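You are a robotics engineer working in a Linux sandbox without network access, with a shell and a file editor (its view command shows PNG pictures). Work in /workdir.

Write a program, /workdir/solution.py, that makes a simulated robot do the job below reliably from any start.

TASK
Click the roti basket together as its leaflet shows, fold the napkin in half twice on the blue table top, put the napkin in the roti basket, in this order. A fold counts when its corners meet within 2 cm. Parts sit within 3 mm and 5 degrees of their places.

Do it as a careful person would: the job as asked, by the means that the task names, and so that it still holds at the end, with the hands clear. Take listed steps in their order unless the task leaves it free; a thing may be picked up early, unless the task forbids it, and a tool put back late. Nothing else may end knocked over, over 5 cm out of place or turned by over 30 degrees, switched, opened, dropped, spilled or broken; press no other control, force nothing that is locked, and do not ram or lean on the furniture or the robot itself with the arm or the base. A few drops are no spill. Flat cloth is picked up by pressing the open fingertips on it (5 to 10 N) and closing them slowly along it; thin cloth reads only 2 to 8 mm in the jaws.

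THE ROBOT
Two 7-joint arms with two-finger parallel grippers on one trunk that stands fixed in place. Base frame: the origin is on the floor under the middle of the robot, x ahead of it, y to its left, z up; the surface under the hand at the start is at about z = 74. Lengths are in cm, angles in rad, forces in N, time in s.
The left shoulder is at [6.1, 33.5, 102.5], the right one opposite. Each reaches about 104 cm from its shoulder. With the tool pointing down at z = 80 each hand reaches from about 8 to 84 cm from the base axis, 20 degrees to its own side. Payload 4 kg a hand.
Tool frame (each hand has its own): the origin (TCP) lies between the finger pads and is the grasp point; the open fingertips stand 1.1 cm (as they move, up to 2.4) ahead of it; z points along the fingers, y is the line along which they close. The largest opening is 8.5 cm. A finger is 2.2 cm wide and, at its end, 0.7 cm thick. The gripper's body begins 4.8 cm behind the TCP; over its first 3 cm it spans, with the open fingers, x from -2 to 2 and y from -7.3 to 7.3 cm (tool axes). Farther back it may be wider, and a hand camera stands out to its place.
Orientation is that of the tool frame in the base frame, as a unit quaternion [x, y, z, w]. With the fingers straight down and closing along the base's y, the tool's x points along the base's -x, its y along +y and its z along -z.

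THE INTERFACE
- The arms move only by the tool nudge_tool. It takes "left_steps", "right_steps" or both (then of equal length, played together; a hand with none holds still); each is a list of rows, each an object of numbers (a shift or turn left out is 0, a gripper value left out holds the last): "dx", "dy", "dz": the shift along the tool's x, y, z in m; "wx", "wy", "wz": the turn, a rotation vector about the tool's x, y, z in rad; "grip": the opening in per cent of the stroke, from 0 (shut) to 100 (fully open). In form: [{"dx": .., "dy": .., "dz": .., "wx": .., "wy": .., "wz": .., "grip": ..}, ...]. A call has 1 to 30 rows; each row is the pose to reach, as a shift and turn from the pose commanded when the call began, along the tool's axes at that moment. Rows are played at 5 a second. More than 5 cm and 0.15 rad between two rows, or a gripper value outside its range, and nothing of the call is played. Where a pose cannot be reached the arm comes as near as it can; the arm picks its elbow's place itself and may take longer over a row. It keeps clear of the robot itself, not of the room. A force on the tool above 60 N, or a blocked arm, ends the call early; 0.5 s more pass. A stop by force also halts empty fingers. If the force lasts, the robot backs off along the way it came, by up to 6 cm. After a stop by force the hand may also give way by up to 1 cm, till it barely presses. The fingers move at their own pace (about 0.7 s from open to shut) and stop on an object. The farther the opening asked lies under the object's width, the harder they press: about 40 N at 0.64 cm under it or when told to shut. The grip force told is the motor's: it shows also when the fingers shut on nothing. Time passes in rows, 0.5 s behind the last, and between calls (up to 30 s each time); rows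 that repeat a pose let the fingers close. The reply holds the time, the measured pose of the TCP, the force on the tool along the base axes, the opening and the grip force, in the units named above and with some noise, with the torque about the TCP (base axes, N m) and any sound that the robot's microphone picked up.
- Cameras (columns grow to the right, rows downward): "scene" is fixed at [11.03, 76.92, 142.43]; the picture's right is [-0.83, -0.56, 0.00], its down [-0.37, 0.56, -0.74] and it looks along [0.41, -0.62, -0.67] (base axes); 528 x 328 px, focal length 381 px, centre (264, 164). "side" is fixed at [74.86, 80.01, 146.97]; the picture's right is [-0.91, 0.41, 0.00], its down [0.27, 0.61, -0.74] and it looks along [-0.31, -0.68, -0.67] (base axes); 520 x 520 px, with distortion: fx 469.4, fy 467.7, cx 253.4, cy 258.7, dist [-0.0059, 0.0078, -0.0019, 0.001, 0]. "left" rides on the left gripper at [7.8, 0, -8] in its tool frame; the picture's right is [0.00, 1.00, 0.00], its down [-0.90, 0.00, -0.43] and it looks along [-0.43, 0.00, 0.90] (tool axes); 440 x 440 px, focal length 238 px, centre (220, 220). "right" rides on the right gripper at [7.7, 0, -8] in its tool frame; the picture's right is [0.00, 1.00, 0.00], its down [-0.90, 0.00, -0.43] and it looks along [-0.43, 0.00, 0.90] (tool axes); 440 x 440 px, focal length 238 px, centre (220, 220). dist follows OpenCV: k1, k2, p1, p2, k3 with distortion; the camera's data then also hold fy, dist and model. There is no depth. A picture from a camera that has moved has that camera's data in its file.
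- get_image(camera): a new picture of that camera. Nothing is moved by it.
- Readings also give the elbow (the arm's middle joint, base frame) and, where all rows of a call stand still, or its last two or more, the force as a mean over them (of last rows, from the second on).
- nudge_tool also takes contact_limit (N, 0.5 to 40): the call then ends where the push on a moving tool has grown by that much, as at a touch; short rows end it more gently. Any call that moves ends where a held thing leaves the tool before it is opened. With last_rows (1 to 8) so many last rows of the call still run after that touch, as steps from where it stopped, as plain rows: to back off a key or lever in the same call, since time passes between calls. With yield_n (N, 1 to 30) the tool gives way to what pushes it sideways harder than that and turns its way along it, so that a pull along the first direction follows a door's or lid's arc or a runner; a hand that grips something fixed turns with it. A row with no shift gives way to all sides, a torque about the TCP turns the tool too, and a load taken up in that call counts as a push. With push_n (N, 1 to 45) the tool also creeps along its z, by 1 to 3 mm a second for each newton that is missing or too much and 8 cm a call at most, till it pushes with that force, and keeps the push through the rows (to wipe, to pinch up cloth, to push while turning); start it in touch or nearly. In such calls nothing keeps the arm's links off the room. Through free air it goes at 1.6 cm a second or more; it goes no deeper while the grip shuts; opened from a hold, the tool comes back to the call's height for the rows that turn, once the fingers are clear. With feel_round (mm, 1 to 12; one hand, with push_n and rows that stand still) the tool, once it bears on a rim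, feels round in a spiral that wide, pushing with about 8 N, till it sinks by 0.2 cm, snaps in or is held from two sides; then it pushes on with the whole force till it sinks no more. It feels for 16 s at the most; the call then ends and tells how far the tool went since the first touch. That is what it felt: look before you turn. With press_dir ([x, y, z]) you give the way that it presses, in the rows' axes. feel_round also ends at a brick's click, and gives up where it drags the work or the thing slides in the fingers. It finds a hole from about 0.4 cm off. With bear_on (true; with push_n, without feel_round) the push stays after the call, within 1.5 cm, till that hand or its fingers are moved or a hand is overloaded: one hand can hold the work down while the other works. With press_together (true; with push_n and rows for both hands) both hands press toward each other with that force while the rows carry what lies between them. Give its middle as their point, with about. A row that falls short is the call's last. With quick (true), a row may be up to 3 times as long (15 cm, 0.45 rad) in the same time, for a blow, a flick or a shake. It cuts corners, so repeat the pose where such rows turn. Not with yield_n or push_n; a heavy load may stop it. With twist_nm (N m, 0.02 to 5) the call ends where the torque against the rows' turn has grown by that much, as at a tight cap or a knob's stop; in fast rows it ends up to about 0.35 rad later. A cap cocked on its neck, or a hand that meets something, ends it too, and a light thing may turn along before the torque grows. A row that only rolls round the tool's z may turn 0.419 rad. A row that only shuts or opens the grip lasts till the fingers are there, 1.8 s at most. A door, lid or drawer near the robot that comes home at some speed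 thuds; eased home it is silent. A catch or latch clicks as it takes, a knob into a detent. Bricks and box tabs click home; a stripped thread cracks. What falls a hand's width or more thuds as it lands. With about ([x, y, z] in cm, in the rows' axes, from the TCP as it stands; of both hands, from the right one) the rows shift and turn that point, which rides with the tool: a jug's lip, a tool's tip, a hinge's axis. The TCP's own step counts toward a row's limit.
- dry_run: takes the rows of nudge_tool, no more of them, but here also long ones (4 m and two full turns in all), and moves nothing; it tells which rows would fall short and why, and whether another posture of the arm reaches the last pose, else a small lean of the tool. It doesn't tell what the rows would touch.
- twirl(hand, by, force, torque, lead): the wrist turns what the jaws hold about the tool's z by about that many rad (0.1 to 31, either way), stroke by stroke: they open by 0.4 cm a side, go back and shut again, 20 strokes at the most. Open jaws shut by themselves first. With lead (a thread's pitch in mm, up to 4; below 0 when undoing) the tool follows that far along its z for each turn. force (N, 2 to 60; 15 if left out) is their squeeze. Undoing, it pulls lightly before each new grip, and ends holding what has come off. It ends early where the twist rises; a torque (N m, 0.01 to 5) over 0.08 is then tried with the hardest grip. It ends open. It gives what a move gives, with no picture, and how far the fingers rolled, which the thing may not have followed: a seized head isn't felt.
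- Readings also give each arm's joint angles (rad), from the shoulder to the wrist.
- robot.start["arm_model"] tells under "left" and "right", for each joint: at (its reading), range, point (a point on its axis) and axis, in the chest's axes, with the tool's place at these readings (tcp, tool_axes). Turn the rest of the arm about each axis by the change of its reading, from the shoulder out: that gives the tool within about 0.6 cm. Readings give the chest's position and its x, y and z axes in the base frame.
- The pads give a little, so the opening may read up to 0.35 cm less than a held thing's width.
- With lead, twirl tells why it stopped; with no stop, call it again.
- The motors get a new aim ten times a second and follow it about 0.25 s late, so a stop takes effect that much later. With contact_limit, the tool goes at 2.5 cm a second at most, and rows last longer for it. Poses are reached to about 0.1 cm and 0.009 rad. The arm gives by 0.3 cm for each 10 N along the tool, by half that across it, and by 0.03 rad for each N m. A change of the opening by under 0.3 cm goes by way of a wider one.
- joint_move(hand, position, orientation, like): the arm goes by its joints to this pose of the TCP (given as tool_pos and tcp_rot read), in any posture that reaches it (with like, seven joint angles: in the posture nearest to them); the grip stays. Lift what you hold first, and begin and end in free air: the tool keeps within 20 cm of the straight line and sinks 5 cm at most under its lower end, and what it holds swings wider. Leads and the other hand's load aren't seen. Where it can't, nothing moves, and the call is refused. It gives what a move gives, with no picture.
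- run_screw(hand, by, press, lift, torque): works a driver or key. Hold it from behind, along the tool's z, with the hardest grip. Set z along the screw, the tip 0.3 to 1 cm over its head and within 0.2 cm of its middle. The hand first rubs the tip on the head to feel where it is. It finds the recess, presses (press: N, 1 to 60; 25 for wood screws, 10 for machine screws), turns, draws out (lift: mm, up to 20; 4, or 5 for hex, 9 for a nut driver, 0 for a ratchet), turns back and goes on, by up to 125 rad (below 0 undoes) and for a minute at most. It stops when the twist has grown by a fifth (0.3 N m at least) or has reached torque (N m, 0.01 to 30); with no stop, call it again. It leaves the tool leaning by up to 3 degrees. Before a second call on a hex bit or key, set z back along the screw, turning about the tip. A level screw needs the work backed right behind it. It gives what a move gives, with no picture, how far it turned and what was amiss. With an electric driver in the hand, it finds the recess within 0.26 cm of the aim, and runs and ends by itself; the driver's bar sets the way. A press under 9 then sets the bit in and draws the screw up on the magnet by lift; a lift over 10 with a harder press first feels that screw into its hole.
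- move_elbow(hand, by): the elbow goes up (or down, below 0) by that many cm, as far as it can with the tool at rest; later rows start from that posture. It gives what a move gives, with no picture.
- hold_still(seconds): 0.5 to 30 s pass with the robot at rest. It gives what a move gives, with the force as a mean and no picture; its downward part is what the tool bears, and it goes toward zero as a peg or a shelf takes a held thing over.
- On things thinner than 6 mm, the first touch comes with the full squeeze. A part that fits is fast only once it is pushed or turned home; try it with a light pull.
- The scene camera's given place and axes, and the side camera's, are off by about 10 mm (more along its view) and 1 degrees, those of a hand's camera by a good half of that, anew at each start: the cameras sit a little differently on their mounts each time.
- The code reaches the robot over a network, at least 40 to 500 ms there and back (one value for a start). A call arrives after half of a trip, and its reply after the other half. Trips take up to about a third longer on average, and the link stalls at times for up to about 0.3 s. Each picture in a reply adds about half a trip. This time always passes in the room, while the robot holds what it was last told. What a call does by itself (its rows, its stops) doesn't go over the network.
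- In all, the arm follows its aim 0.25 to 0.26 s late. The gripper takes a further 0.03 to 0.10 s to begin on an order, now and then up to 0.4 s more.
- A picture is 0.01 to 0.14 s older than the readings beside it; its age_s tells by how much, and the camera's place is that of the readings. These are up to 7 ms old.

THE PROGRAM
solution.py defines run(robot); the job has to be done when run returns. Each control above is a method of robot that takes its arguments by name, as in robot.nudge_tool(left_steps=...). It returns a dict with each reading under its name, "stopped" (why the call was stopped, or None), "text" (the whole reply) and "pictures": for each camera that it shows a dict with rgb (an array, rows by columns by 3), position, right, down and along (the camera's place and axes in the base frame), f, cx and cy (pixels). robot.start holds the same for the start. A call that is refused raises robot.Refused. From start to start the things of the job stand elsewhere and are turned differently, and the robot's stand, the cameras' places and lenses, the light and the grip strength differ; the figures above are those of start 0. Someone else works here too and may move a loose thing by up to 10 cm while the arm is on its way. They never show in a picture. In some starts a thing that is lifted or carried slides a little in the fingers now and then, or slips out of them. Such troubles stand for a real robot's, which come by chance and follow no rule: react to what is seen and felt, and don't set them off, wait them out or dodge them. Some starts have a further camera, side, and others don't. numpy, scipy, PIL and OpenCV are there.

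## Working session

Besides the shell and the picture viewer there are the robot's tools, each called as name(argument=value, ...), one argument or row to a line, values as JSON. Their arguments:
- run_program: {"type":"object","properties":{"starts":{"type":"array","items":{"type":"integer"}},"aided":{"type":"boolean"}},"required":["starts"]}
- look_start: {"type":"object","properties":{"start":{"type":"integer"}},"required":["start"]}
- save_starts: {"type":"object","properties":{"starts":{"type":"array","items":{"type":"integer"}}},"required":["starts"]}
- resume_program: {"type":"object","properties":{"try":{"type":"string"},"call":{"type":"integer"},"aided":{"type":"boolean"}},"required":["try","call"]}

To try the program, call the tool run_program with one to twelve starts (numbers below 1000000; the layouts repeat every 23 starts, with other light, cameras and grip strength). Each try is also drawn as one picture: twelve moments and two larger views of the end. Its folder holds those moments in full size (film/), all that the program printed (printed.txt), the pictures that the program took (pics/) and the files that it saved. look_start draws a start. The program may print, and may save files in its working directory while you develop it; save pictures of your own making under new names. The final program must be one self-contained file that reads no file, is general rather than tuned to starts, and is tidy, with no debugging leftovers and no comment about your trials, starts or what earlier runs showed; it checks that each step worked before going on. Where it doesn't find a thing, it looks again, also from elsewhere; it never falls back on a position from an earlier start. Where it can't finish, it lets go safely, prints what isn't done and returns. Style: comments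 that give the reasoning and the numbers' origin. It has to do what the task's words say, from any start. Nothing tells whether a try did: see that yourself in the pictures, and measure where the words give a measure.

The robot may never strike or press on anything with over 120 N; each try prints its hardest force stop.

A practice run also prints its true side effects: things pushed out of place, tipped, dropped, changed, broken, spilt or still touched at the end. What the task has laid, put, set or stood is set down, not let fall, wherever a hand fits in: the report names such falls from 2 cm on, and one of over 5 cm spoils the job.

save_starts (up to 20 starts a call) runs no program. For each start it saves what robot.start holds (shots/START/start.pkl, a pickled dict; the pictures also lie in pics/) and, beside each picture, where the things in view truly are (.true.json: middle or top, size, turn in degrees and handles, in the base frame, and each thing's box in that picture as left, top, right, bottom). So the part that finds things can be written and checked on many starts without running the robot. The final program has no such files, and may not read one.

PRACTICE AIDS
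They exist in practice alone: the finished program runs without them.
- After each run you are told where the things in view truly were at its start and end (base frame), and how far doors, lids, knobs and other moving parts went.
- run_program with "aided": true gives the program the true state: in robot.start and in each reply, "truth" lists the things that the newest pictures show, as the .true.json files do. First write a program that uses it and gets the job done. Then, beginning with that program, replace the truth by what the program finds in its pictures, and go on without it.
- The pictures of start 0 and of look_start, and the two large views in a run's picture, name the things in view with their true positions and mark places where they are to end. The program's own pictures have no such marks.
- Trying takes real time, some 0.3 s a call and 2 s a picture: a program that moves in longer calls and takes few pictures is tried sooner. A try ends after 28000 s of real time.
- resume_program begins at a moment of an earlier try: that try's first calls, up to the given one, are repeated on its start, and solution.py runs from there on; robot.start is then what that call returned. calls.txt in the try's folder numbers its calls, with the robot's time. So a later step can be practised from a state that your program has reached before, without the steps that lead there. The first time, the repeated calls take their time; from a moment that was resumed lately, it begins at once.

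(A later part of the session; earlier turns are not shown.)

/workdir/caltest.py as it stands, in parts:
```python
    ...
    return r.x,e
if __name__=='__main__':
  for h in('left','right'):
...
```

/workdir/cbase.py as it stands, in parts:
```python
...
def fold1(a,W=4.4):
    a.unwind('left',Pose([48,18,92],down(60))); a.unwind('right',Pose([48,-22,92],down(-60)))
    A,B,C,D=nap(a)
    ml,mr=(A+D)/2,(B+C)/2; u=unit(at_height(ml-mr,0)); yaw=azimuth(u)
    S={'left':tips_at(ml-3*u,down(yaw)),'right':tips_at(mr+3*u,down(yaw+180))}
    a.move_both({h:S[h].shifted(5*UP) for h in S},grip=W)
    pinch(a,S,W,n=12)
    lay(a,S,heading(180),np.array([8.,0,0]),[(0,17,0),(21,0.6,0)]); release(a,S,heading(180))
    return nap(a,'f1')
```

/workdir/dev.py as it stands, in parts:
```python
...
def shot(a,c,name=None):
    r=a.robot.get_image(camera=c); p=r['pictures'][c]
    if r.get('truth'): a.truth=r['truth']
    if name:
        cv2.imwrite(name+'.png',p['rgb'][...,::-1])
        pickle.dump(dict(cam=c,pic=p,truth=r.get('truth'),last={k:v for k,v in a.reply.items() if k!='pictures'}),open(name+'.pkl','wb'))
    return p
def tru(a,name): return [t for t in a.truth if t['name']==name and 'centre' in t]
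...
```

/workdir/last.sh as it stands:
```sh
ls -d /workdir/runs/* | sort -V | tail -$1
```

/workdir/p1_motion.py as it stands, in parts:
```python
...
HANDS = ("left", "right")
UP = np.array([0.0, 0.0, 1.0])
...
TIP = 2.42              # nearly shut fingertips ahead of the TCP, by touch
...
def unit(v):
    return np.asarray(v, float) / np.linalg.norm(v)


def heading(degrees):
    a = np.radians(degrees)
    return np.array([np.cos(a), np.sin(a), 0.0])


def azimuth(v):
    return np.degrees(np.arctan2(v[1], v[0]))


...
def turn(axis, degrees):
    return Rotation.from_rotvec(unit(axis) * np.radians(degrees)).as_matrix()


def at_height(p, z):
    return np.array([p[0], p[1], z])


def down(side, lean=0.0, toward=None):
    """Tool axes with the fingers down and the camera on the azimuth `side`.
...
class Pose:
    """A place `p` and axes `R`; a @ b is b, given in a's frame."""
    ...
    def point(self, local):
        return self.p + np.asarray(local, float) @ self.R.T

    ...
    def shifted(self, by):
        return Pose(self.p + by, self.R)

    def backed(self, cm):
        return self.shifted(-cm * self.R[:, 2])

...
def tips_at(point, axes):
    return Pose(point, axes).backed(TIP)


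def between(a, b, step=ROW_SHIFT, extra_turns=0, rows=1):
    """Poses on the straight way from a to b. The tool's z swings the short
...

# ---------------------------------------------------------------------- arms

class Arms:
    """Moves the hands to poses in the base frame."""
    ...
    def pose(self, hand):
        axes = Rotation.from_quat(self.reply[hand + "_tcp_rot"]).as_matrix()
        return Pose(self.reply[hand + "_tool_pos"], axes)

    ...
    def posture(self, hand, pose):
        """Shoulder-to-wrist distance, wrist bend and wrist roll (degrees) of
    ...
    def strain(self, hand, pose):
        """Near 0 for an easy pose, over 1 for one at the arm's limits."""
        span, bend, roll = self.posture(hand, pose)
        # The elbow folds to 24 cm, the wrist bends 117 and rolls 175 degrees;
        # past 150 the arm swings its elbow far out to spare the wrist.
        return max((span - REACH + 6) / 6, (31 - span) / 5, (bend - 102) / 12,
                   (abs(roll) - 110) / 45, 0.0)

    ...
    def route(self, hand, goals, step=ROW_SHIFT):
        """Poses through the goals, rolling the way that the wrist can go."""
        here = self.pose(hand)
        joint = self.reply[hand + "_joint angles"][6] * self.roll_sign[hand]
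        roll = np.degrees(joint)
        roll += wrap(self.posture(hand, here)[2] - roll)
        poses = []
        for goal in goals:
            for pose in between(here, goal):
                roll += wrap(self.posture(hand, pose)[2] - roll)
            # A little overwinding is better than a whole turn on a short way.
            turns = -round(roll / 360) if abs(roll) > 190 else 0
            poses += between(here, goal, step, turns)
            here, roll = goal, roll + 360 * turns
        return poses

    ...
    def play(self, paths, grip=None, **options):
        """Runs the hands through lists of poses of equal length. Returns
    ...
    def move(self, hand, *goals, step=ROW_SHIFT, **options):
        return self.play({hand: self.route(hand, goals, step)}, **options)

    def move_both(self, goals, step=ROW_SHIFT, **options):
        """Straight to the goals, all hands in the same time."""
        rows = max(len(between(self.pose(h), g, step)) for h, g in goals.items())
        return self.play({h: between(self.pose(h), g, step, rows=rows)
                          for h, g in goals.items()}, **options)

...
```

```bash
cd /workdir && sh last.sh 1 && python cl.py $(basename $(sh last.sh 1) | cut -c1-3)
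```

```text
/workdir/runs/019_start253
 0 4.5 | f1 0.6 | pin2 (1.8 1.6 1.6 1.9) | up False r 92.7 [44.each, approached as far as the arm can: row 13 (row 13: joint 4 at its end (1 is at the shoulder); short by 1.5 cm and 0.0 rad)'] | up False l 92.7 [54.each, approached as far as the arm can: row 13 (row 13: joint 4 at its end (1 is at the shoulder); short by 1.5 cm and 0.0 rad)'] | hang2 z(0.0 0.0 0.6 0.2) 5.2 | dn False r 94.5 [44.each, approached as far as the arm can: row 1 (row 1: joint 4 at its end (1 is at the shoulder); short by 1.3 cm and 0.017 rad)'] | dn False l 94.5 [55.each, approached as far as the arm can: row 1 (row 1: joint 4 at its end (1 is at the shoulder); short by 1.3 cm and 0.017 rad)'] | laid2 4.4 | f2 **8.2** x(4.4 4.0 5.2) y(-5.8 -6.6 -6.4) top 82.6 | pin3 (1.4 1.4 2.0 0.9) | up False r 121.1 [43reach, approached as far as the arm can: row 8 (row 8: joint 4 at its end (1 is at the shoulder); short by 1.6 cm and 0.0 rad)'] | up False l 121.1 [53reach, approached as far as the arm can: row 8 (row 8: joint 4 at its end (1 is at the shoulder); short by 1.6 cm and 0.0 rad)'] | hang3 z(0.0 0.0 0.0 1.6) 6.8 | dn False r 123.2 [43reach, approached as far as the arm can: row 1 (row 1: joint 4 at its end (1 is at the shoulder); short by 4.1 cm and 0.0 rad)'] | dn False l 123.2 [52reach, approached as far as the arm can: row 1 (row 1: joint 4 at its end (1 is at the shoulder); short by 4.1 cm and 0.0 rad)'] | laid3 8.8 | f3 **11.5** x(5.4 6.2 9.6) y(-4.4 -4.7 -6.3) top 82.0 0.23 0.24 0.44 0.31
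 1 4.5 | f1 1.3 | pin2 (1.8 1.7 1.8 3.7) | up False r 84.4 [44.each, approached as far as the arm can: row 13 (row 13: joint 4 at its end (1 is at the shoulder); short by 1.3 cm and 0.0 rad)'] | up False l 84.4 [54.each, approached as far as the arm can: row 13 (row 13: joint 4 at its end (1 is at the shoulder); short by 1.3 cm and 0.0 rad)'] | hang2 z(0.0 0.0 0.2 1.4) 3.2 | dn False r 85.8 [44.each, approached as far as the arm can: row 1 (row 1: joint 4 at its end (1 is at the shoulder); short by 1.5 cm and 0.017 rad)'] | dn False l 85.8 [54.each, approached as far as the arm can: row 1 (row 1: joint 4 at its end (1 is at the shoulder); short by 1.5 cm and 0.017 rad)'] | laid2 2.3 | f2 **4.2** x(-1.5 -3.4 -0.7) y(-2.0 -2.4 -3.6) top 83.9 | pin3 (0.3 0.4 0.5 1.2) | up False r 107.9 [47reach, approached as far as the arm can: row 4 (row 4: joint 4 at its end (1 is at the shoulder); short by 0.6 cm and 0.0 rad)'] | up False l 107.9 [57reach, approached as far as the arm can: row 4 (row 4: joint 4 at its end (1 is at the shoulder); short by 0.6 cm and 0.0 rad)'] | hang3 z(0.0 0.0 0.0 0.0) 3.6 | dn False r 109.3 [47reach, approached as far as the arm can: row 1 (row 1: joint 4 at its end (1 is at the shoulder); short by 3.4 cm and 0.0 rad)'] | dn False l 109.3 [57reach, approached as far as the arm can: row 1 (row 1: joint 4 at its end (1 is at the shoulder); short by 3.4 cm and 0.0 rad)'] | laid3 3.5 | f3 **3.6** x(-1.2 -2.8 0.4) y(-2.0 -2.3 -3.0) top 78.8 0.29 0.31 0.69 0.73
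 2 4.5 | f1 0.6 | pin2 (1.8 2.1 1.9 1.8) | up False r 84.6 [44.each, approached as far as the arm can: row 13 (row 13: joint 4 at its end (1 is at the shoulder); short by 1.2 cm and 0.0 rad)'] | up False l 84.6 [54.each, approached as far as the arm can: row 13 (row 13: joint 4 at its end (1 is at the shoulder); short by 1.2 cm and 0.0 rad)'] | hang2 z(0.0 0.0 0.2 0.1) 7.0 | dn False r 86.2 [44.each, approached as far as the arm can: row 1 (row 1: joint 4 at its end (1 is at the shoulder); short by 1.3 cm and 0.017 rad)'] | dn False l 86.2 [54.each, approached as far as the arm can: row 1 (row 1: joint 4 at its end (1 is at the shoulder); short by 1.3 cm and 0.017 rad)'] | laid2 6.6 | f2 **7.0** x(-5.0 -5.4 -0.5) y(3.4 -3.6 -1.2) top 83.9 | pin3 (0.5 0.4 1.0 1.9) | up False r 109.2 [44reach, approached as far as the arm can: row 6 (row 6: joint 4 at its end (1 is at the shoulder); short by 1.6 cm and 0.0 rad)'] | up False l 109.2 [54reach, approached as far as the arm can: row 6 (row 6: joint 4 at its end (1 is at the shoulder); short by 1.6 cm and 0.0 rad)'] | hang3 z(1.6 0.0 0.1 3.2) 7.8 | dn False r 111.0 [44reach, approached as far as the arm can: row 1 (row 1: joint 4 at its end (1 is at the shoulder); short by 3.6 cm and 0.0 rad)'] | dn False l 111.0 [54reach, approached as far as the arm can: row 1 (row 1: joint 4 at its end (1 is at the shoulder); short by 3.6 cm and 0.0 rad)'] | laid3 7.6 | f3 **7.1** x(-7.0 -5.5 -3.4) y(1.4 -1.3 2.4) top 81.6 0.44 0.16 0.26 0.35
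 3 4.5 | f1 0.7 | pin2 (1.8 1.9 1.8 1.7) | up False r 83.5 [44.each, approached as far as the arm can: row 13 (row 13: joint 4 at its end (1 is at the shoulder); short by 1.5 cm and 0.0 rad)'] | up False l 83.5 [55.each, approached as far as the arm can: row 13 (row 13: joint 4 at its end (1 is at the shoulder); short by 1.5 cm and 0.0 rad)'] | hang2 z(0.0 0.0 0.0 0.1) 5.1 | dn False r 84.8 [44.each, approached as far as the arm can: row 1 (row 1: joint 4 at its end (1 is at the shoulder); short by 1.4 cm and 0.017 rad)'] | dn False l 84.8 [55.each, approached as far as the arm can: row 1 (row 1: joint 4 at its end (1 is at the shoulder); short by 1.4 cm and 0.017 rad)'] | laid2 2.2 | f2 **5.1** x(0.9 -0.2 1.0) y(-0.2 -3.1 -5.0) top 77.9 | pin3 (1.1 1.4 0.1 1.1) | up False r 105.5 [46reach, approached as far as the arm can: row 6 (row 6: joint 4 at its end (1 is at the shoulder); short by 0.6 cm and 0.0 rad)'] | up False l 105.5 [56reach, approached as far as the arm can: row 6 (row 6: joint 4 at its end (1 is at the shoulder); short by 0.6 cm and 0.0 rad)'] | hang3 z(0.1 0.0 0.1 0.2) 4.5 | dn False r 106.9 [46reach, approached as far as the arm can: row 1 (row 1: joint 4 at its end (1 is at the shoulder); short by 3.4 cm and 0.0 rad)'] | dn False l 106.9 [56reach, approached as far as the arm can: row 1 (row 1: joint 4 at its end (1 is at the shoulder); short by 3.4 cm and 0.0 rad)'] | laid3 4.7 | f3 **4.6** x(0.7 -2.1 0.4) y(-0.2 -3.6 -4.6) top 78.2 0.42 0.38 0.44 1.06
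 4 4.9 | f1 0.6 | pin2 (1.5 2.6 1.8 2.0) | up False r 76.6 [44.each, approached as far as the arm can: row 13 (row 13: joint 4 at its end (1 is at the shoulder); short by 1.2 cm and 0.0 rad)'] | up False l 76.6 [54.each, approached as far as the arm can: row 13 (row 13: joint 4 at its end (1 is at the shoulder); short by 1.2 cm and 0.0 rad)'] | hang2 z(0.0 0.0 0.0 0.0) 12.3 | laid2 12.6 | f2 **12.7** x(-5.9 -11.0 0.5) y(1.9 -5.9 -0.4) top 77.5 | pin3 (0.4 2.0 2.7 1.2) | up False r 108.2 [44each, approached as far as the arm can: row 16 (row 16: joint 4 at its end (1 is at the shoulder); short by 0.5 cm and 0.0 rad)'] | up False l 108.2 [54each, approached as far as the arm can: row 16 (row 16: joint 4 at its end (1 is at the shoulder); short by 0.5 cm and 0.0 rad)'] | hang3 z(0.0 0.0 2.7 2.2) 13.9 | laid3 15.4 | f3 **15.5** x(-8.2 -14.3 0.5) y(-0.7 -5.6 -1.1) top 77.1 0.15 0.2 0.2 0.65
 5 4.9 | f1 0.6 | pin2 (2.3 2.1 1.7 2.0) | up False r 74.6 [44.each, approached as far as the arm can: row 13 (row 13: joint 4 at its end (1 is at the shoulder); short by 1.4 cm and 0.0 rad)'] | up False l 74.6 [54.each, approached as far as the arm can: row 13 (row 13: joint 4 at its end (1 is at the shoulder); short by 1.4 cm and 0.0 rad)'] | hang2 z(0.0 0.0 0.0 0.0) 9.1 | dn False r 76.4 [44.each, approached as far as the arm can: row 1 (row 1: joint 4 at its end (1 is at the shoulder); short by 1.5 cm and 0.017 rad)'] | dn False l 76.4 [55.each, approached as far as the arm can: row 1 (row 1: joint 4 at its end (1 is at the shoulder); short by 1.5 cm and 0.017 rad)'] | laid2 8.2 | f2 **9.0** x(-4.2 -2.1 1.0) y(3.1 -5.7 -2.7) top 85.7 | pin3 (1.5 0.3 2.2 2.7) | up False r 99.4 [43.reach, approached as far as the arm can: row 7 (row 7: joint 4 at its end (1 is at the shoulder); short by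 1.6 cm and 0.0 rad)'] | up False l 99.4 [53.reach, approached as far as the arm can: row 7 (row 7: joint 4 at its end (1 is at the shoulder); short by 1.6 cm and 0.0 rad)'] | hang3 z(0.0 0.0 0.0 1.4) 9.8 | dn False r 101.4 [43reach, approached as far as the arm can: row 1 (row 1: joint 4 at its end (1 is at the shoulder); short by 3.3 cm and 0.0 rad)'] | dn False l 101.4 [53reach, approached as far as the arm can: row 1 (row 1: joint 4 at its end (1 is at the shoulder); short by 3.3 cm and 0.0 rad)'] | laid3 10.7 | f3 **10.1** x(-1.8 5.3 8.3) y(0.7 -2.7 0.7) top 82.8 0.84 0.15 0.33 0.55
 6 6.4 | f1 0.7 | pin2 (3.4 3.0 3.0 3.2) | up False r 88.4 [44.each, approached as far as the arm can: row 13 (row 13: joint 4 at its end (1 is at the shoulder); short by 1.2 cm and 0.0 rad)'] | up False l 88.4 [54.each, approached as far as the arm can: row 13 (row 13: joint 4 at its end (1 is at the shoulder); short by 1.2 cm and 0.0 rad)'] | hang2 z(0.0 0.1 0.1 0.2) 2.8 | laid2 1.4 | f2 **1.5** x(1.3 0.0 0.7) y(-0.7 -0.6 -0.9) top 76.3 | pin3 (1.1 1.7 2.0 1.1) | up False r 124.6 [45each, approached as far as the arm can: row 16 (row 16: joint 4 at its end (1 is at the shoulder); short by 0.8 cm and 0.0 rad)'] | up False l 124.6 [56each, approached as far as the arm can: row 16 (row 16: joint 4 at its end (1 is at the shoulder); short by 0.8 cm and 0.0 rad)'] | hang3 z(0.0 2.2 2.3 0.2) 2.6 | laid3 2.3 | f3 **2.2** x(0.6 -0.8 0.2) y(-0.7 1.0 1.0) top 76.3 0.29 0.29 0.4 0.34
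 7 6.4 | f1 0.6 | pin2 (6.4 3.0 2.9 6.1) | up False r 84.1 [44.each, approached as far as the arm can: row 13 (row 13: joint 4 at its end (1 is at the shoulder); short by 1.4 cm and 0.0 rad)'] | up False l 84.1 [54.each, approached as far as the arm can: row 13 (row 13: joint 4 at its end (1 is at the shoulder); short by 1.4 cm and 0.0 rad)'] | hang2 z(1.7 0.1 0.0 3.2) 5.6 | dn False r 85.3 [44.each, approached as far as the arm can: row 1 (row 1: joint 4 at its end (1 is at the shoulder); short by 1.3 cm and 0.017 rad)'] | dn False l 85.3 [55.each, approached as far as the arm can: row 1 (row 1: joint 4 at its end (1 is at the shoulder); short by 1.3 cm and 0.017 rad)'] | laid2 5.4 | f2 **5.5** x(-0.3 -3.4 -2.9) y(0.2 -3.1 -4.7) top 78.2 | pin3 (0.9 0.0 0.0 0.9) | up False r 106.8 [47reach, approached as far as the arm can: row 4 (row 4: joint 4 at its end (1 is at the shoulder); short by 0.9 cm and 0.0 rad)'] | up False l 106.8 [57reach, approached as far as the arm can: row 4 (row 4: joint 4 at its end (1 is at the shoulder); short by 0.9 cm and 0.0 rad)'] | hang3 z(0.0 0.0 0.0 0.1) 5.9 | dn False r 108.0 [47reach, approached as far as the arm can: row 1 (row 1: joint 4 at its end (1 is at the shoulder); short by 3.4 cm and 0.0 rad)'] | dn False l 108.0 [57reach, approached as far as the arm can: row 1 (row 1: joint 4 at its end (1 is at the shoulder); short by 3.4 cm and 0.0 rad)'] | laid3 5.8 | f3 **6.0** x(-0.1 -3.6 -3.1) y(0.1 -3.5 -5.1) top 77.7 0.38 0.49 0.47 0.29
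 8 6.4 | f1 0.6 | pin2 (2.5 2.7 2.9 3.3) | up False r 80.8 [44.each, approached as far as the arm can: row 13 (row 13: joint 4 at its end (1 is at the shoulder); short by 1.4 cm and 0.0 rad)'] | up False l 80.8 [55.each, approached as far as the arm can: row 13 (row 13: joint 4 at its end (1 is at the shoulder); short by 1.4 cm and 0.0 rad)'] | hang2 z(0.0 0.0 1.1 1.2) 4.1 | laid2 2.8 | f2 **2.8** x(-0.1 -1.3 1.0) y(-2.5 -2.1 -0.5) top 75.8 | pin3 (1.9 1.9 2.8 1.5) | hang3 z(0.0 1.0 6.1 2.6) 8.9 | laid3 9.3 | f3 **9.0** x(-5.9 -5.1 1.4) y(-4.3 -3.0 1.0) top 78.0 0.24 0.25 1.07 0.25
 9 8.5 | f1 5.5 | pin2 (3.7 3.4 3.5 3.9) | up False r 90.7 [44.each, approached as far as the arm can: row 14 (row 14: joint 4 at its end (1 is at the shoulder); short by 1.0 cm and 0.0 rad)'] | up False l 90.7 [54.each, approached as far as the arm can: row 14 (row 14: joint 4 at its end (1 is at the shoulder); short by 1.0 cm and 0.0 rad)'] | hang2 z(0.0 0.4 2.5 4.0) 12.6 | laid2 15.3 | f2 **15.3** x(-13.1 -5.8 -0.1) y(-7.9 -7.0 -2.7) top 76.6 | pin3 (1.6 1.6 2.0 1.8) | hang3 z(0.0 0.0 4.2 6.2) 13.8 | laid3 15.6 | f3 **15.6** x(-10.6 -6.9 -0.2) y(-11.5 -10.9 -5.0) top 76.5 0.29 1.03 0.75 0.45
 10 8.5 | f1 0.6 | pin2 (3.4 3.5 3.5 4.2) | up False r 85.3 [44.each, approached as far as the arm can: row 13 (row 13: joint 4 at its end (1 is at the shoulder); short by 1.2 cm and 0.0 rad)'] | up False l 85.3 [54.each, approached as far as the arm can: row 13 (row 13: joint 4 at its end (1 is at the shoulder); short by 1.2 cm and 0.0 rad)'] | hang2 z(0.0 0.3 0.4 2.1) 4.1 | dn False r 90.8 [44.out of reach, approached as far as the arm can: row 4 (row 4: the arm would meet the other arm; short by 0.8 cm and 0.017 rad)'] | dn False l 90.8 [54.out of reach, approached as far as the arm can: row 4 (row 4: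 the arm would meet the other arm; short by 0.8 cm and 0.017 rad)'] | laid2 2.3 | f2 **4.2** x(0.7 -0.4 2.1) y(0.7 -1.4 -3.3) top 84.7 | pin3 (0.7 0.6 0.8 0.7) | up False r 116.1 [46reach, approached as far as the arm can: row 6 (row 6: joint 4 at its end (1 is at the shoulder); short by 1.6 cm and 0.0 rad)'] | up False l 116.1 [56reach, approached as far as the arm can: row 6 (row 6: joint 4 at its end (1 is at the shoulder); short by 1.6 cm and 0.0 rad)'] | hang3 z(0.0 0.0 0.0 0.1) 5.1 | dn False r 118.3 [46reach, approached as far as the arm can: row 1 (row 1: joint 4 at its end (1 is at the shoulder); short by 3.7 cm and 0.0 rad)'] | dn False l 118.3 [56reach, approached as far as the arm can: row 1 (row 1: joint 4 at its end (1 is at the shoulder); short by 3.7 cm and 0.0 rad)'] | laid3 6.8 | f3 **6.4** x(-1.3 0.3 4.0) y(0.1 -2.3 -3.5) top 81.1 0.26 0.32 0.69 0.28
 11 8.5 | f1 1.1 | pin2 (3.6 3.2 3.5 4.1) | up False r 85.5 [43.each, approached as far as the arm can: row 13 (row 13: joint 4 at its end (1 is at the shoulder); short by 1.0 cm and 0.0 rad)'] | up False l 85.5 [54.each, approached as far as the arm can: row 13 (row 13: joint 4 at its end (1 is at the shoulder); short by 1.0 cm and 0.0 rad)'] | hang2 z(0.0 0.0 1.2 2.7) 4.8 | laid2 5.7 | f2 **5.8** x(-3.8 -2.9 0.3) y(-4.0 -5.0 -3.0) top 76.8 | pin3 (1.4 1.6 1.7 1.6) | hang3 z(0.0 1.2 3.2 3.1) 6.6 | laid3 6.5 | f3 **6.4** x(-5.2 -3.1 -0.1) y(-3.7 -3.7 -2.5) top 76.9 0.43 1.04 0.66 0.19
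```

```bash
mkdir -p /workdir/own && cd /workdir/own && cat > sim.py <<'E'
import mujoco,numpy as np,cv2,sys,time
from scipy.spatial.transform import Rotation
exec(open('../p1_motion.py').read().split('# ---------------------------------------------------------------------- arms')[0])
np.set_printoptions(precision=1,suppress=True,linewidth=200)
def xml(P):
    hands=''.join(f'''<body name="{h}t" mocap="true" pos="0 {y} 0.2" quat="0 1 0 0"/>
<body name="{h}" pos="0 {y} 0.2" quat="0 1 0 0" gravcomp="1"><freejoint/><inertial pos="0 0 0" mass="2" diaginertia=".02 .02 .02"/>
'''+''.join(f'''<body name="{h}{s}" gravcomp="1"><joint name="{h}{s}" type="slide" axis="0 {sg} 0" range="-0.002 0.043" damping="60" armature="0.5"/>
<geom class="pad" type="box" size="0.011 0.0035 0.01875" pos="0 {sg*0.0035} 0.00545" mass="0.01"/></body>''' for s,sg in(('a',1),('b',-1)))+'</body>' for h,y in(('left',.3),('right',-.3)))
    return f'''<mujoco><option timestep="{P['dt']}" integrator="implicitfast" cone="{P['cone']}" impratio="{P['imp']}" solver="{P['solver']}" iterations="{P['it']}" tolerance="1e-6" jacobian="sparse"/>
<size memory="200M"/>
<default><default class="pad"><geom friction="{P['mup']}" solimp="0.95 0.99 0.001" solref="0.004 1" priority="1" condim="3"/></default></default>
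<worldbody><geom type="box" size="1 1 .05" pos="0 0 -.05" friction="{P['mut']}" solref="{P['sr']} 1" solimp="0.95 0.99 0.001"/>{P.get('extra','')}
{hands}
<flexcomp name="c" type="grid" dim="2" count="15 15 1" spacing="0.0215 0.0215 0.0215" radius="{P['r']}" mass="{P['m']}" pos="0 0 {P['r']+0.0002}">
<edge equality="true" damping="{P['damp']}" solref="{P['esr']} 1" solimp="0.95 0.99 0.001"/><elasticity young="{P['E']}" poisson="0" thickness="0.001" elastic2d="bend"/>
<contact selfcollide="auto" internal="false" friction="{P['muc']}" solref="{P['sr']} 1" solimp="0.95 0.99 0.001" condim="3"/></flexcomp>
</worldbody>
<equality>{''.join(f'<weld body1="{h}t" body2="{h}" solref="0.05 1" solimp="0.5 0.5 0.001"/><joint joint1="{h}a" joint2="{h}b" solref="0.005 1"/>' for h in HANDS)}</equality>
<actuator>{''.join(f'<position joint="{h}a" kp="25000" forcerange="-80 80"/>' for h in HANDS)}</actuator></mujoco>'''
DEF=dict(dt=0.002,cone='elliptic',imp=10,solver='CG',it=100,mup=1.0,mut=0.6,muc=0.6,sr=0.005,esr=0.005,r=0.001,m=0.02,damp=0.002,E=1e4)
class Sim:
    def __init__(s,seed=0,**kw):
        s.P={**DEF,**kw}; s.m=mujoco.MjModel.from_xml_string(xml(s.P)); s.d=mujoco.MjData(s.m); s.rng=np.random.default_rng(seed)
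        s.m.dof_damping[16:]=s.P.get('air',2e-5)
        s.d.qpos[18:]+=s.rng.normal(0,1e-4,s.m.nq-18)
        s.T={h:Pose([0,y,94],down(0)) for h,y in(('left',30),('right',-30))}; s.g={h:4.4 for h in HANDS}; s.frames=[]
        for h in HANDS: s.teleport(h,s.T[h])
        s.run({},0.2)
    def teleport(s,h,p,g=None):
        i=HANDS.index(h); s.T[h]=p; s.aim(h,p); s.d.qpos[9*i:9*i+3]=s.d.mocap_pos[i]; s.d.qpos[9*i+3:9*i+7]=s.d.mocap_quat[i]
        if g is not None: s.g[h]=g
        s.d.qpos[9*i+7:9*i+9]=s.g[h]/200; s.d.ctrl[i]=s.g[h]/200; s.d.qvel[8*i:8*i+8]=0
    def aim(s,h,p):
        i=HANDS.index(h); s.d.mocap_pos[i]=(p.p-[0,0,74])/100; s.d.mocap_quat[i]=np.roll(Rotation.from_matrix(p.R).as_quat(),1)
    def force(s,h):
        i=HANDS.index(h); return s.d.qfrc_constraint[8*i+2]
    def sag(s,h):
        i=HANDS.index(h); return s.d.qpos[9*i+2]*100+74-s.T[h].p[2]
    def run(s,goals,t,grip=None):
        n=max(1,int(t/0.02)); st=dict(s.T); g0=dict(s.g)
        paths={h:between(st[h],goals[h],rows=n) for h in goals}
        for k in range(n):
            for h in goals:
                s.aim(h,paths[h][min(len(paths[h])-1,(k+1)*len(paths[h])//n-1)])
                if grip is not None: s.g[h]=g0[h]+(grip-g0[h])*(k+1)/n; s.d.ctrl[HANDS.index(h)]=(s.g[h] if s.g[h]>0.01 else -0.6)/200
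            mujoco.mj_step(s.m,s.d,int(round(0.02/s.P['dt'])))
        s.T.update(goals)
    def V(s): return s.d.flexvert_xpos.reshape(15,15,3)*100+[0,0,74]
    def C(s): V=s.V(); return np.array([V[0,14],V[0,0],V[14,0],V[14,14]])
    def err(s): c=s.C(); return max(np.linalg.norm(a-b) for a in c for b in c)
    def op(s,h): return s.d.qpos[9*HANDS.index(h)+7]*200
    def snap(s,tag=''):
        V=s.V(); c=V.reshape(-1,3).mean(0); ims=[]
        for R in(np.array([[0,-1,0],[-1,0,0],[0,0,1.]]),np.array([[0,-1,0],[0,0,-1],[-1,0,0.]]),np.array([[1,0,0],[0,0,-1],[0,-1,0.]])):
            im=np.full((260,260,3),255,np.uint8); f=lambda X:(((X-c)@R.T)[...,:2]*8+130)
            Q=[(V[[i,i+1,i+1,i],[j,j,j+1,j+1]],i<7,j<7) for i in range(14) for j in range(14)]
            Q.sort(key=lambda q:q[0].mean(0)@R[2])
            for q,a,b in Q:
                col={(1,0):(0,0,230),(1,1):(0,170,0),(0,1):(230,0,0),(0,0):(0,160,230)}[a,b]
                cv2.polylines(im,[(f(q)*16).astype(np.int32)],True,col,1,cv2.LINE_AA,4)
            for gi in range(s.m.ngeom-4,s.m.ngeom):
                X=np.array([[x,y,z] for x in(-1,1) for y in(-1,1) for z in(-1,1)])*s.m.geom_size[gi]@s.d.geom_xmat[gi].reshape(3,3).T+s.d.geom_xpos[gi]
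                cv2.polylines(im,[cv2.convexHull(f(X*100+[0,0,74]).astype(np.int32))],True,(0,0,0),1)
            ims.append(im)
        im=np.vstack(ims); cv2.putText(im,tag,(3,14),0,0.5,(0,0,0)); s.frames.append(im)
    def save(s,n): cv2.imwrite(n,np.hstack(s.frames))
    def pinch(s,S,W,F=7,t=None):
        for h in S: s.teleport(h,S[h].shifted(1.5*UP),W)
        s.run({h:S[h].shifted(0.3*UP) for h in S},0.3)
        def servo(grip=None,deeper=True):
            s.run({h:s.T[h].backed(np.clip((s.force(h)-F)*0.006,-0.04 if deeper else 0,0.04)) for h in S},0.04,grip)
        for _ in range(25): servo()
        for g in np.linspace(W,0,int((t or W*0.5)/0.04)): servo(g,s.P.get('deeper',True))
        s.run({},0.2)
    def lay(s,S,d,shift,prof,tag=None,speed=5.5):
        if len(S)==2:
            h0,h1=S; u=unit(S[h1].p-S[h0].p); S={h0:S[h0].shifted(0.1*u),h1:S[h1].shifted(-0.1*u)}
        at=lambda p,x,z,t:tips_at(p.point([0,0,TIP])+shift+d*x+z*UP,turn(np.cross(UP,d),t)@p.R)
        s.run({h:at(p,*prof[0]) for h,p in S.items()},np.linalg.norm(shift+prof[0][1]*UP)/8); s.run({},0.6); s.hang=s.C()
        if tag: s.snap('hang')
        for k0,k1 in zip(prof,prof[1:]): s.run({h:at(p,*k1) for h,p in S.items()},max(np.hypot(k1[0]-k0[0],k1[1]-k0[1])/speed,abs(k1[2]-k0[2])/30))
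        s.run({},0.3)
        if tag: s.snap('laid')
    def release(s,S,d,far=3,op=2.1,rise=2.5):
        s.run({h:s.T[h] for h in S},0.3,op); s.run({},0.3)
        s.run({h:s.T[h].shifted(d*far+rise*UP) for h in S},1.0); s.run({h:s.T[h].shifted(5*UP) for h in S},0.5); s.run({},0.3)
    def fold1(s,W=4.4,tag=None):
        A,B,C,D=s.C(); ml,mr=(A+D)/2,(B+C)/2; u=unit(at_height(ml-mr,0)); yaw=azimuth(u); e=lambda:np.r_[s.rng.normal(0,0.1,2),0]
        S={'left':tips_at(ml-3*u+e(),down(yaw)),'right':tips_at(mr+3*u+e(),down(yaw+180))}
        c0=s.C(); s.pinch(S,W); s.moved=np.linalg.norm(s.C()-c0,axis=1); s.ops=[s.op(h) for h in S]
        if tag: s.snap('pinch')
        s.lay(S,heading(180),np.array([8.,0,0]),[(0,17,0),(21,0.6,0)],tag); s.release(S,heading(180))
        if tag: s.snap('f1')
        c=s.C(); return max(np.linalg.norm(c[0]-c[3]),np.linalg.norm(c[1]-c[2]))
if __name__=='__main__':
    kw=eval('dict('+' '.join(sys.argv[1:])+')'); t=time.time(); s=Sim(**kw)
    e=s.fold1(tag=1); print(kw,'err %.1f'%e,'moved',s.moved,'op',np.array(s.ops)*10,'top %.1f'%s.V()[...,2].max(),'sim %.1f real %.1f'%(s.d.time,time.time()-t)); s.save('o.png')
E
timeout 500 python sim.py
```

```text
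{} err 30.1 moved [0.1 0.1 0.1 0.1] op [-0.3 -0.3] top 74.2 sim 14.4 real 30.5
```

```bash
cd /workdir/own && cat > t1.py <<'E'
from sim import *
kw=eval('dict('+' '.join(sys.argv[1:])+')'); t=time.time(); W=kw.pop('W',4.4); s=Sim(**kw)
S={'left':tips_at([0,12,74.1],down(90)),'right':tips_at([0,-12,74.1],down(-90))}
c0=s.C(); s.pinch(S,W,t=1.5)
print(kw,W,'moved',np.linalg.norm(s.C()-c0,axis=1),'F',s.force('left'),'tipz',s.d.qpos[2]*100-2.42,'op',s.op('left'),'top %.1f'%s.V()[...,2].max(),s.d.ncon,s.d.solver_niter[0],'sim %.1f real %.1f'%(s.d.time,time.time()-t))
E
(python t1.py; python t1.py mup=2.0;  python t1.py mut=0.3,muc=0.3 ) & (python t1.py solver=\'Newton\'; python t1.py cone=\'pyramidal\',imp=1,mup=1.5; python t1.py m=0.05,sr=0.004) ; wait
```

```text
{} 4.4 moved [0.4 0.2 0.2 0.4] F -0.012937118702810224 tipz -0.0003166720765843678 op -0.03422193908633603 top 74.2 76 12 sim 3.2 real 7.2
{'mup': 2.0} 4.4 moved [0.1 0.1 0.2 0.1] F -0.01900261554047944 tipz -0.0003499618585349751 op -0.03627032382306359 top 74.3 79 21 sim 3.2 real 7.2
{'mut': 0.3, 'muc': 0.3} 4.4 moved [0.1 0.1 0.1 0.1] F -0.017692557529622732 tipz -0.00038644284817346275 op -0.03344549566292643 top 74.2 93 100 sim 3.2 real 6.3
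{'solver': 'Newton'} 4.4 moved [0.  0.  0.1 0. ] F -0.0038787731713834915 tipz -0.0003150819570447716 op -0.0351215993449804 top 74.2 81 7 sim 3.2 real 72.0
{'cone': 'pyramidal', 'imp': 1, 'mup': 1.5} 4.4 moved [0.  0.1 0.1 0.1] F 0.0003542809240464351 tipz -0.0013670706179356173 op -0.038305998634163015 top 74.1 78 69 sim 3.2 real 6.2
{'m': 0.05, 'sr': 0.004} 4.4 moved [0.1 0.1 0.1 0.1] F -0.028271150841014503 tipz -0.00026887374300699207 op -0.03432294908948016 top 74.5 85 100 sim 3.2 real 7.0
```

```bash
cd /workdir/own && python - <<'E'
s=open('sim.py').read()
s=s.replace("i=HANDS.index(h); return s.d.qfrc_constraint[8*i+2]","i=HANDS.index(h); return -s.d.efc_force[7*i+2] if 0 else s.sag(h)*33")
s=s.replace('solref="0.05 1" solimp="0.5 0.5 0.001"','solref="0.025 1" solimp="0.5 0.5 0.001"')
s=s.replace('<geom type="box" size="1 1 .05" pos="0 0 -.05"','<geom type="plane" size="1 1 .05"')
open('sim.py','w').write(s)
E
sed -i "s/s.force('left'),/s.force('left'),s.d.efc_force[:3],/" t1.py
(python t1.py; python t1.py mup=2.0;  python t1.py mut=0.3,muc=0.3 ) & (python t1.py r=0.002; python t1.py cone=\'pyramidal\',imp=1,mup=1.5; python t1.py m=0.05,sr=0.004) ; wait
```

```text
{'r': 0.002} 4.4 moved [0.2 0.2 0.1 0.1] F 7.012941048488329 [ 0.6  0.  13.7] tipz -9.945442360237422e-05 op -0.03495518703056174 top 74.4 83 100 sim 3.2 real 5.1
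{} 4.4 moved [0.1 0.1 0.1 0.1] F 7.012900960174818 [ 2.5 -0.  13.7] tipz -0.00011788161572923173 op -0.03435072240557326 top 74.1 82 17 sim 3.2 real 5.4
{'cone': 'pyramidal', 'imp': 1, 'mup': 1.5} 4.4 moved [0.1 0.1 0.1 0.1] F 6.997988168688053 [ 0.4 -0.  13.7] tipz -0.0006097903309010277 op -0.03910547779270131 top 74.2 88 73 sim 3.2 real 4.3
{'mup': 2.0} 4.4 moved [2.  0.7 1.4 2.4] F 7.006699980511584 [ 0.2 -0.  13.7] tipz -0.00016656833745853916 op -0.03465675394088632 top 74.1 76 10 sim 3.2 real 5.1
{'m': 0.05, 'sr': 0.004} 4.4 moved [0.2 0.3 0.6 0.5] F 7.011213853123763 [ 0.6 -0.  13.7] tipz -0.00012178152963659983 op -0.034644154463901324 top 74.7 87 100 sim 3.2 real 4.4
{'mut': 0.3, 'muc': 0.3} 4.4 moved [0.1 0.1 0.1 0.1] F 7.001089451506658 [ 0.6 -0.  13.7] tipz -0.00013393347963397417 op -0.03427679397331049 top 74.1 100 100 sim 3.2 real 4.3
```

```bash
cd /workdir && rm -rf own
cat > mock.py <<'E'
"""Plays solution.py against a fake robot that only moves, and reports the worst strain."""
import pickle,sys,os,numpy as np
from scipy.spatial.transform import Rotation as Rot
src=open('solution.py').read(); G={}; exec(src,G)
class R:
    def __init__(s,n):
        s.start=pickle.load(open(f'shots/{n}/start.pkl','rb')); s.r=dict(s.start); s.r.update(stopped=None,text=''); s.a=G['Arms'](s); s.n=0; s.worst={}
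    def chk(s,h,P):
        st=s.a.strain(h,P)
        if st>s.worst.get((s.n,h),(0.75,))[0]: s.worst[s.n,h]=(round(st,2),P.p,np.array(s.a.posture(h,P)))
    def put(s,h,P): s.r[h+'_tool_pos']=P.p.tolist(); s.r[h+'_tcp_rot']=Rot.from_matrix(P.R).as_quat().tolist(); q=list(s.r[h+'_joint angles']); q[6]=np.radians(s.a.posture(h,P)[2])*s.a.roll_sign[h]; s.r[h+'_joint angles']=q
    def nudge_tool(s,**k):
        s.n+=1; s.a.reply=s.r
        for h in('left','right'):
            if h+'_steps' in k:
                P0=s.a.pose(h); assert len(k[h+'_steps'])<=30,'rows'; Q=P0
                for row in k[h+'_steps']:
                    P=P0@G['Pose']([100*row.get(x,0) for x in('dx','dy','dz')],Rot.from_rotvec([row.get(x,0) for x in('wx','wy','wz')]).as_matrix()); s.chk(h,P)
                    assert np.linalg.norm(P.p-Q.p)<5 and Rot.from_matrix(Q.R.T@P.R).magnitude()<0.15,'step'; Q=P
                s.put(h,P)
        return dict(s.r)
    def joint_move(s,hand,position,orientation,like):
        s.n+=1; P=G['Pose'](position,Rot.from_quat(orientation).as_matrix()); s.chk(hand,P); s.put(hand,P); return dict(s.r)
r=R(int(sys.argv[1])); st=eval(sys.argv[3])
def nap(a,name=None,cam=None):
    c=np.array(st.get(name,st[None]),float); a.truth=[dict(name='napkin',centre=0,corners=st.get('K'))]; return c
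G['nap']=nap; G['say']=lambda *a:None; G['shot']=lambda *a:None
G['main'](r,int(sys.argv[2]))
for k,v in r.worst.items(): print(k,*v)
E
python - <<'E'
s=open('/workdir/cbase.py').read()
s=s[:s.index('def lay(')]+'''def lay(a,S,d,end,prof,tag='',step=1.1,spin=0,cam='side'):
    """prof: (travel, height, tilt) knots; end: where the middle of the tips ends; spin: turn about the vertical while hanging"""
    if len(S)==2:
        h0,h1=S; u=unit(S[h1].p-S[h0].p); S={h0:S[h0].shifted(0.1*u),h1:S[h1].shifted(-0.1*u)}
    mid=np.mean([p.point([0,0,TIP]) for p in S.values()],0); to=at_height(end,mid[2])
    def at(p,s,z,t,f=1,g=1):
        Rz=turn(UP,spin*g)
        return tips_at(mid+f*(to-mid+d*(s-prof[-1][0]))+Rz@(p.point([0,0,TIP])-mid)+z*UP,turn(np.cross(UP,d),t)@Rz@p.R)
    z0=prof[0][1]
    if spin: K=[(0,z0*f,0,0,0) for f in np.linspace(0.1,1,10)]+[(0,z0,0,f,f) for f in (1-np.cos(np.linspace(0,np.pi,21)[1:]))/2]
    else: K=[(0,z0*min(1,f*1.3),0,f,0) for f in np.linspace(0,1,int(np.linalg.norm(at(S[h0],*prof[0]).p-S[h0].p)/1.5)+2)[1:]]
    ok=a.play({h:[at(p,*k) for k in K] for h,p in S.items()})
    if not ok: print('note upfail',a.reply['text'][-90:].replace('\\n',' '))
    if tag: nap(a,'hang'+tag,cam)
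    K=[np.array(k0)+f*(np.array(k1)-k0) for k0,k1 in zip(prof,prof[1:]) for f in np.linspace(0,1,int(max(np.hypot(k1[0]-k0[0],k1[1]-k0[1])/step,abs(k1[2]-k0[2])/6))+2)[1:]]
    ok=a.play({h:[at(p,*k) for k in K] for h,p in S.items()})
    if not ok: print('note dnfail',a.reply['text'][-90:].replace('\\n',' '))
    if tag: nap(a,'laid'+tag,cam)
'''+s[s.index('def release('):]
s=s.replace("lay(a,S,heading(180),np.array([8.,0,0]),[(0,17,0),(21,0.6,0)])","lay(a,S,heading(180),[41,4],[(0,17,0),(21,0.6,0)])")
s=s.replace("Pose([48,18,92],down(60))","Pose([48,24,92],down(60))").replace("Pose([48,-22,92]","Pose([48,-12,92]")
open('/workdir/cbase.py','w').write(s)
E
cat > c4.py <<'E'
def main(robot,k):
    a=Arms(robot)
    W2=[4.5,5.4,6.4][k%3]; F=[5,9][k//3%2]; NI,IN,L=1.5,3.3,9
    print('variant',k,W2,F)
    c=fold1(a)
    e=c.mean(0); u=unit(at_height(c[0]+c[3]-c[1]-c[2],0)); v=np.cross(u,UP); yaw=azimuth(v)
    S={'right':tips_at(e-(15-NI)*v+0.15*UP,down(yaw+180,-L)),'left':tips_at(e-IN*v+0.15*UP,down(yaw,-L))}
    a.move_both({h:a.pose(h).shifted(5*UP) for h in S})
    a.move('left',Pose([54,22,88],S['left'].R))
    for h in S: a.move(h,S[h].shifted(8*UP),grip=W2)
    pinch(a,S,W2,F); nap(a,'pin2','left'); shot(a,'right','pin2r')
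    d=heading(180)
    lay(a,S,d,[48,4],[(0,16,0),(6,11.5,15),(16,1.5,45),(17,1.4,45)],tag='2',spin=90-yaw,cam='left')
    release(a,S,d,3,2.0,1.5)
    a.move_both({h:tips_at([50,4+5*s,88],down(90*s,-L)) for h,s in(('left',1),('right',-1))}); c=nap(a,'f2','left')
    t=tru(a,'napkin')[0]; K=np.array(t['corners']); m=K.mean(0); m[2]=74.1; print('K',K.tolist())
    cu=np.sort((K-m)@d)[2:].mean()
    ins,W3=0.7,4.2
    S={h:tips_at(m+d*(cu-ins)+[0,5*s,0],down(90*s,-L)) for h,s in(('left',1),('right',-1))}
    a.move_both({h:S[h].shifted(6*UP) for h in S},grip=W3)
    pinch(a,S,W3,7); nap(a,'pin3','left')
    lay(a,S,d,[46,4],[(0,17,0),(4,13,5),(16,1.0,15),(17,1.0,15)],tag='3',cam='left')
    release(a,S,d,1.5); a.move_both({h:tips_at([50,4+5*s,88],down(90*s,-L)) for h,s in(('left',1),('right',-1))}); c=nap(a,'f3','left')
E
cat p1_motion.py dev.py cbase.py c4.py > solution.py
python mock.py 5 0 "{None:[[36.2,22.2,74.1],[37.6,-8,74.1],[68,-7.3,74.2],[66.6,23,74.1]],'f1':[[54,19,74],[55,-11,74],[55,-11,74],[54,19,74]],'K':[[47,-3,74],[47,12,74],[62,12,74],[62,-3,74]]}"
```

```text
variant 0 4.5 5
K [[47, -3, 74], [47, 12, 74], [62, 12, 74], [62, -3, 74]]
(22, 'right') 1.52 [49.9   0.45 92.54] [ 54.83  53.28 178.21]
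(23, 'right') 0.87 [55.75 -0.73 92.54] [ 59.15  59.49 149.24]
(24, 'left') 1.11 [54.09  9.38 83.94] [  40.52    6.52 -159.84]
(24, 'right') 1.35 [53.23 -1.38 83.13] [  43.21   11.82 -170.94]
(25, 'left') 0.76 [46.31  9.38 77.24] [27.18 53.52 74.92]
(26, 'left') 1.21 [43.31  9.38 80.54] [24.94 51.03 75.87]
(27, 'right') 0.98 [45.54 -1.38 86.62] [  37.89   15.13 -154.07]
```

```bash
cd /workdir
cat > c4.py <<'E'
def main(robot,k):
    a=Arms(robot)
    W2=[4.5,5.4,6.4][k%3]; F=[5,9][k//3%2]; NI,IN,L=1.5,3.3,9
    print('variant',k,W2,F)
    c=fold1(a)
    e=c.mean(0); u=unit(at_height(c[0]+c[3]-c[1]-c[2],0)); v=np.cross(u,UP); yaw=azimuth(v)
    S={'right':tips_at(e-(15-NI)*v+0.15*UP,down(yaw+180,-L)),'left':tips_at(e-IN*v+0.15*UP,down(yaw,-L))}
    a.move_both({h:a.pose(h).shifted(5*UP) for h in S})
    a.move('left',Pose([54,22,88],S['left'].R))
    for h in S: a.move(h,S[h].shifted(8*UP),grip=W2)
    pinch(a,S,W2,F); nap(a,'pin2','left')
    d=-u
    lay(a,S,d,[47,11],[(0,16,0),(6,11.5,15),(16,1.5,42),(17,1.4,42)],tag='2',cam='left')
    release(a,S,d,3,2.0,1.5)
    over=lambda y:a.move_both({h:tips_at([47+5*s,y,86],down(yaw+90-90*s,-L)) for h,s in(('left',1),('right',-1))})
    over(15); c=nap(a,'f2','left')
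    t=tru(a,'napkin')[0]; K=np.array(t['corners']); m=K.mean(0); m[2]=74.1; print('K',K.tolist())
    cu=np.sort((K-m)@d)[2:].mean()
    ins,W3=0.7,4.2
    S={h:tips_at(m+d*(cu-ins)+5*s*v,down(yaw+90-90*s,-L)) for h,s in(('left',1),('right',-1))}
    a.move_both({h:S[h].shifted(6*UP) for h in S},grip=W3)
    pinch(a,S,W3,7); nap(a,'pin3','left')
    lay(a,S,d,[47,-4],[(0,17,0),(4,13,5),(16,1.0,15),(17,1.0,15)],tag='3',cam='left')
    release(a,S,d,1.5); over(1); c=nap(a,'f3','left')
E
cat p1_motion.py dev.py cbase.py c4.py > solution.py
python mock.py 5 0 "{None:[[36.2,22.2,74.1],[37.6,-8,74.1],[68,-7.3,74.2],[66.6,23,74.1]],'f1':[[54,19,74],[55,-11,74],[55,-11,74],[54,19,74]],'K':[[40,10,74],[40,25,74],[55,25,74],[55,10,74]]}"
```

```text
variant 0 4.5 5
K [[40, 10, 74], [40, 25, 74], [55, 25, 74], [55, 10, 74]]
(22, 'right') 0.89 [41.06 27.81 92.54] [  71.34   86.29 -118.14]
(23, 'right') 1.38 [41.48 15.26 82.34] [ 46.34  15.69 171.96]
(25, 'left') 0.78 [52.53  6.58 84.83] [ 70.53 111.33 -46.16]
(26, 'right') 1.46 [41.73  9.15 86.01] [ 43.35  18.41 175.67]
(33, 'right') 1.5 [41.69 -3.02 78.17] [  39.04   11.81 -177.66]
(34, 'right') 1.33 [41.71 -3.79 77.41] [ 38.33  10.56 169.97]
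(35, 'right') 1.23 [41.74 -4.79 77.41] [ 37.81  10.46 165.39]
(36, 'left') 0.85 [52.35 -5.94 85.91] [ 71.09 100.26 -45.46]
(36, 'right') 1.53 [41.79 -6.29 81.71] [  37.81   16.14 -178.87]
```

```bash
cd /workdir && sed -i 's/\[47,-4\]/[47,0]/; s/over(1);/over(5);/; s/(0,17,0),(4,13,5),(16,1.0,15),(17,1.0,15)/(0,16.5,0),(4,13,5),(16,1.0,12),(17,1.0,12)/' c4.py && cat p1_motion.py dev.py cbase.py c4.py > solution.py
```

```text
(no output)
```

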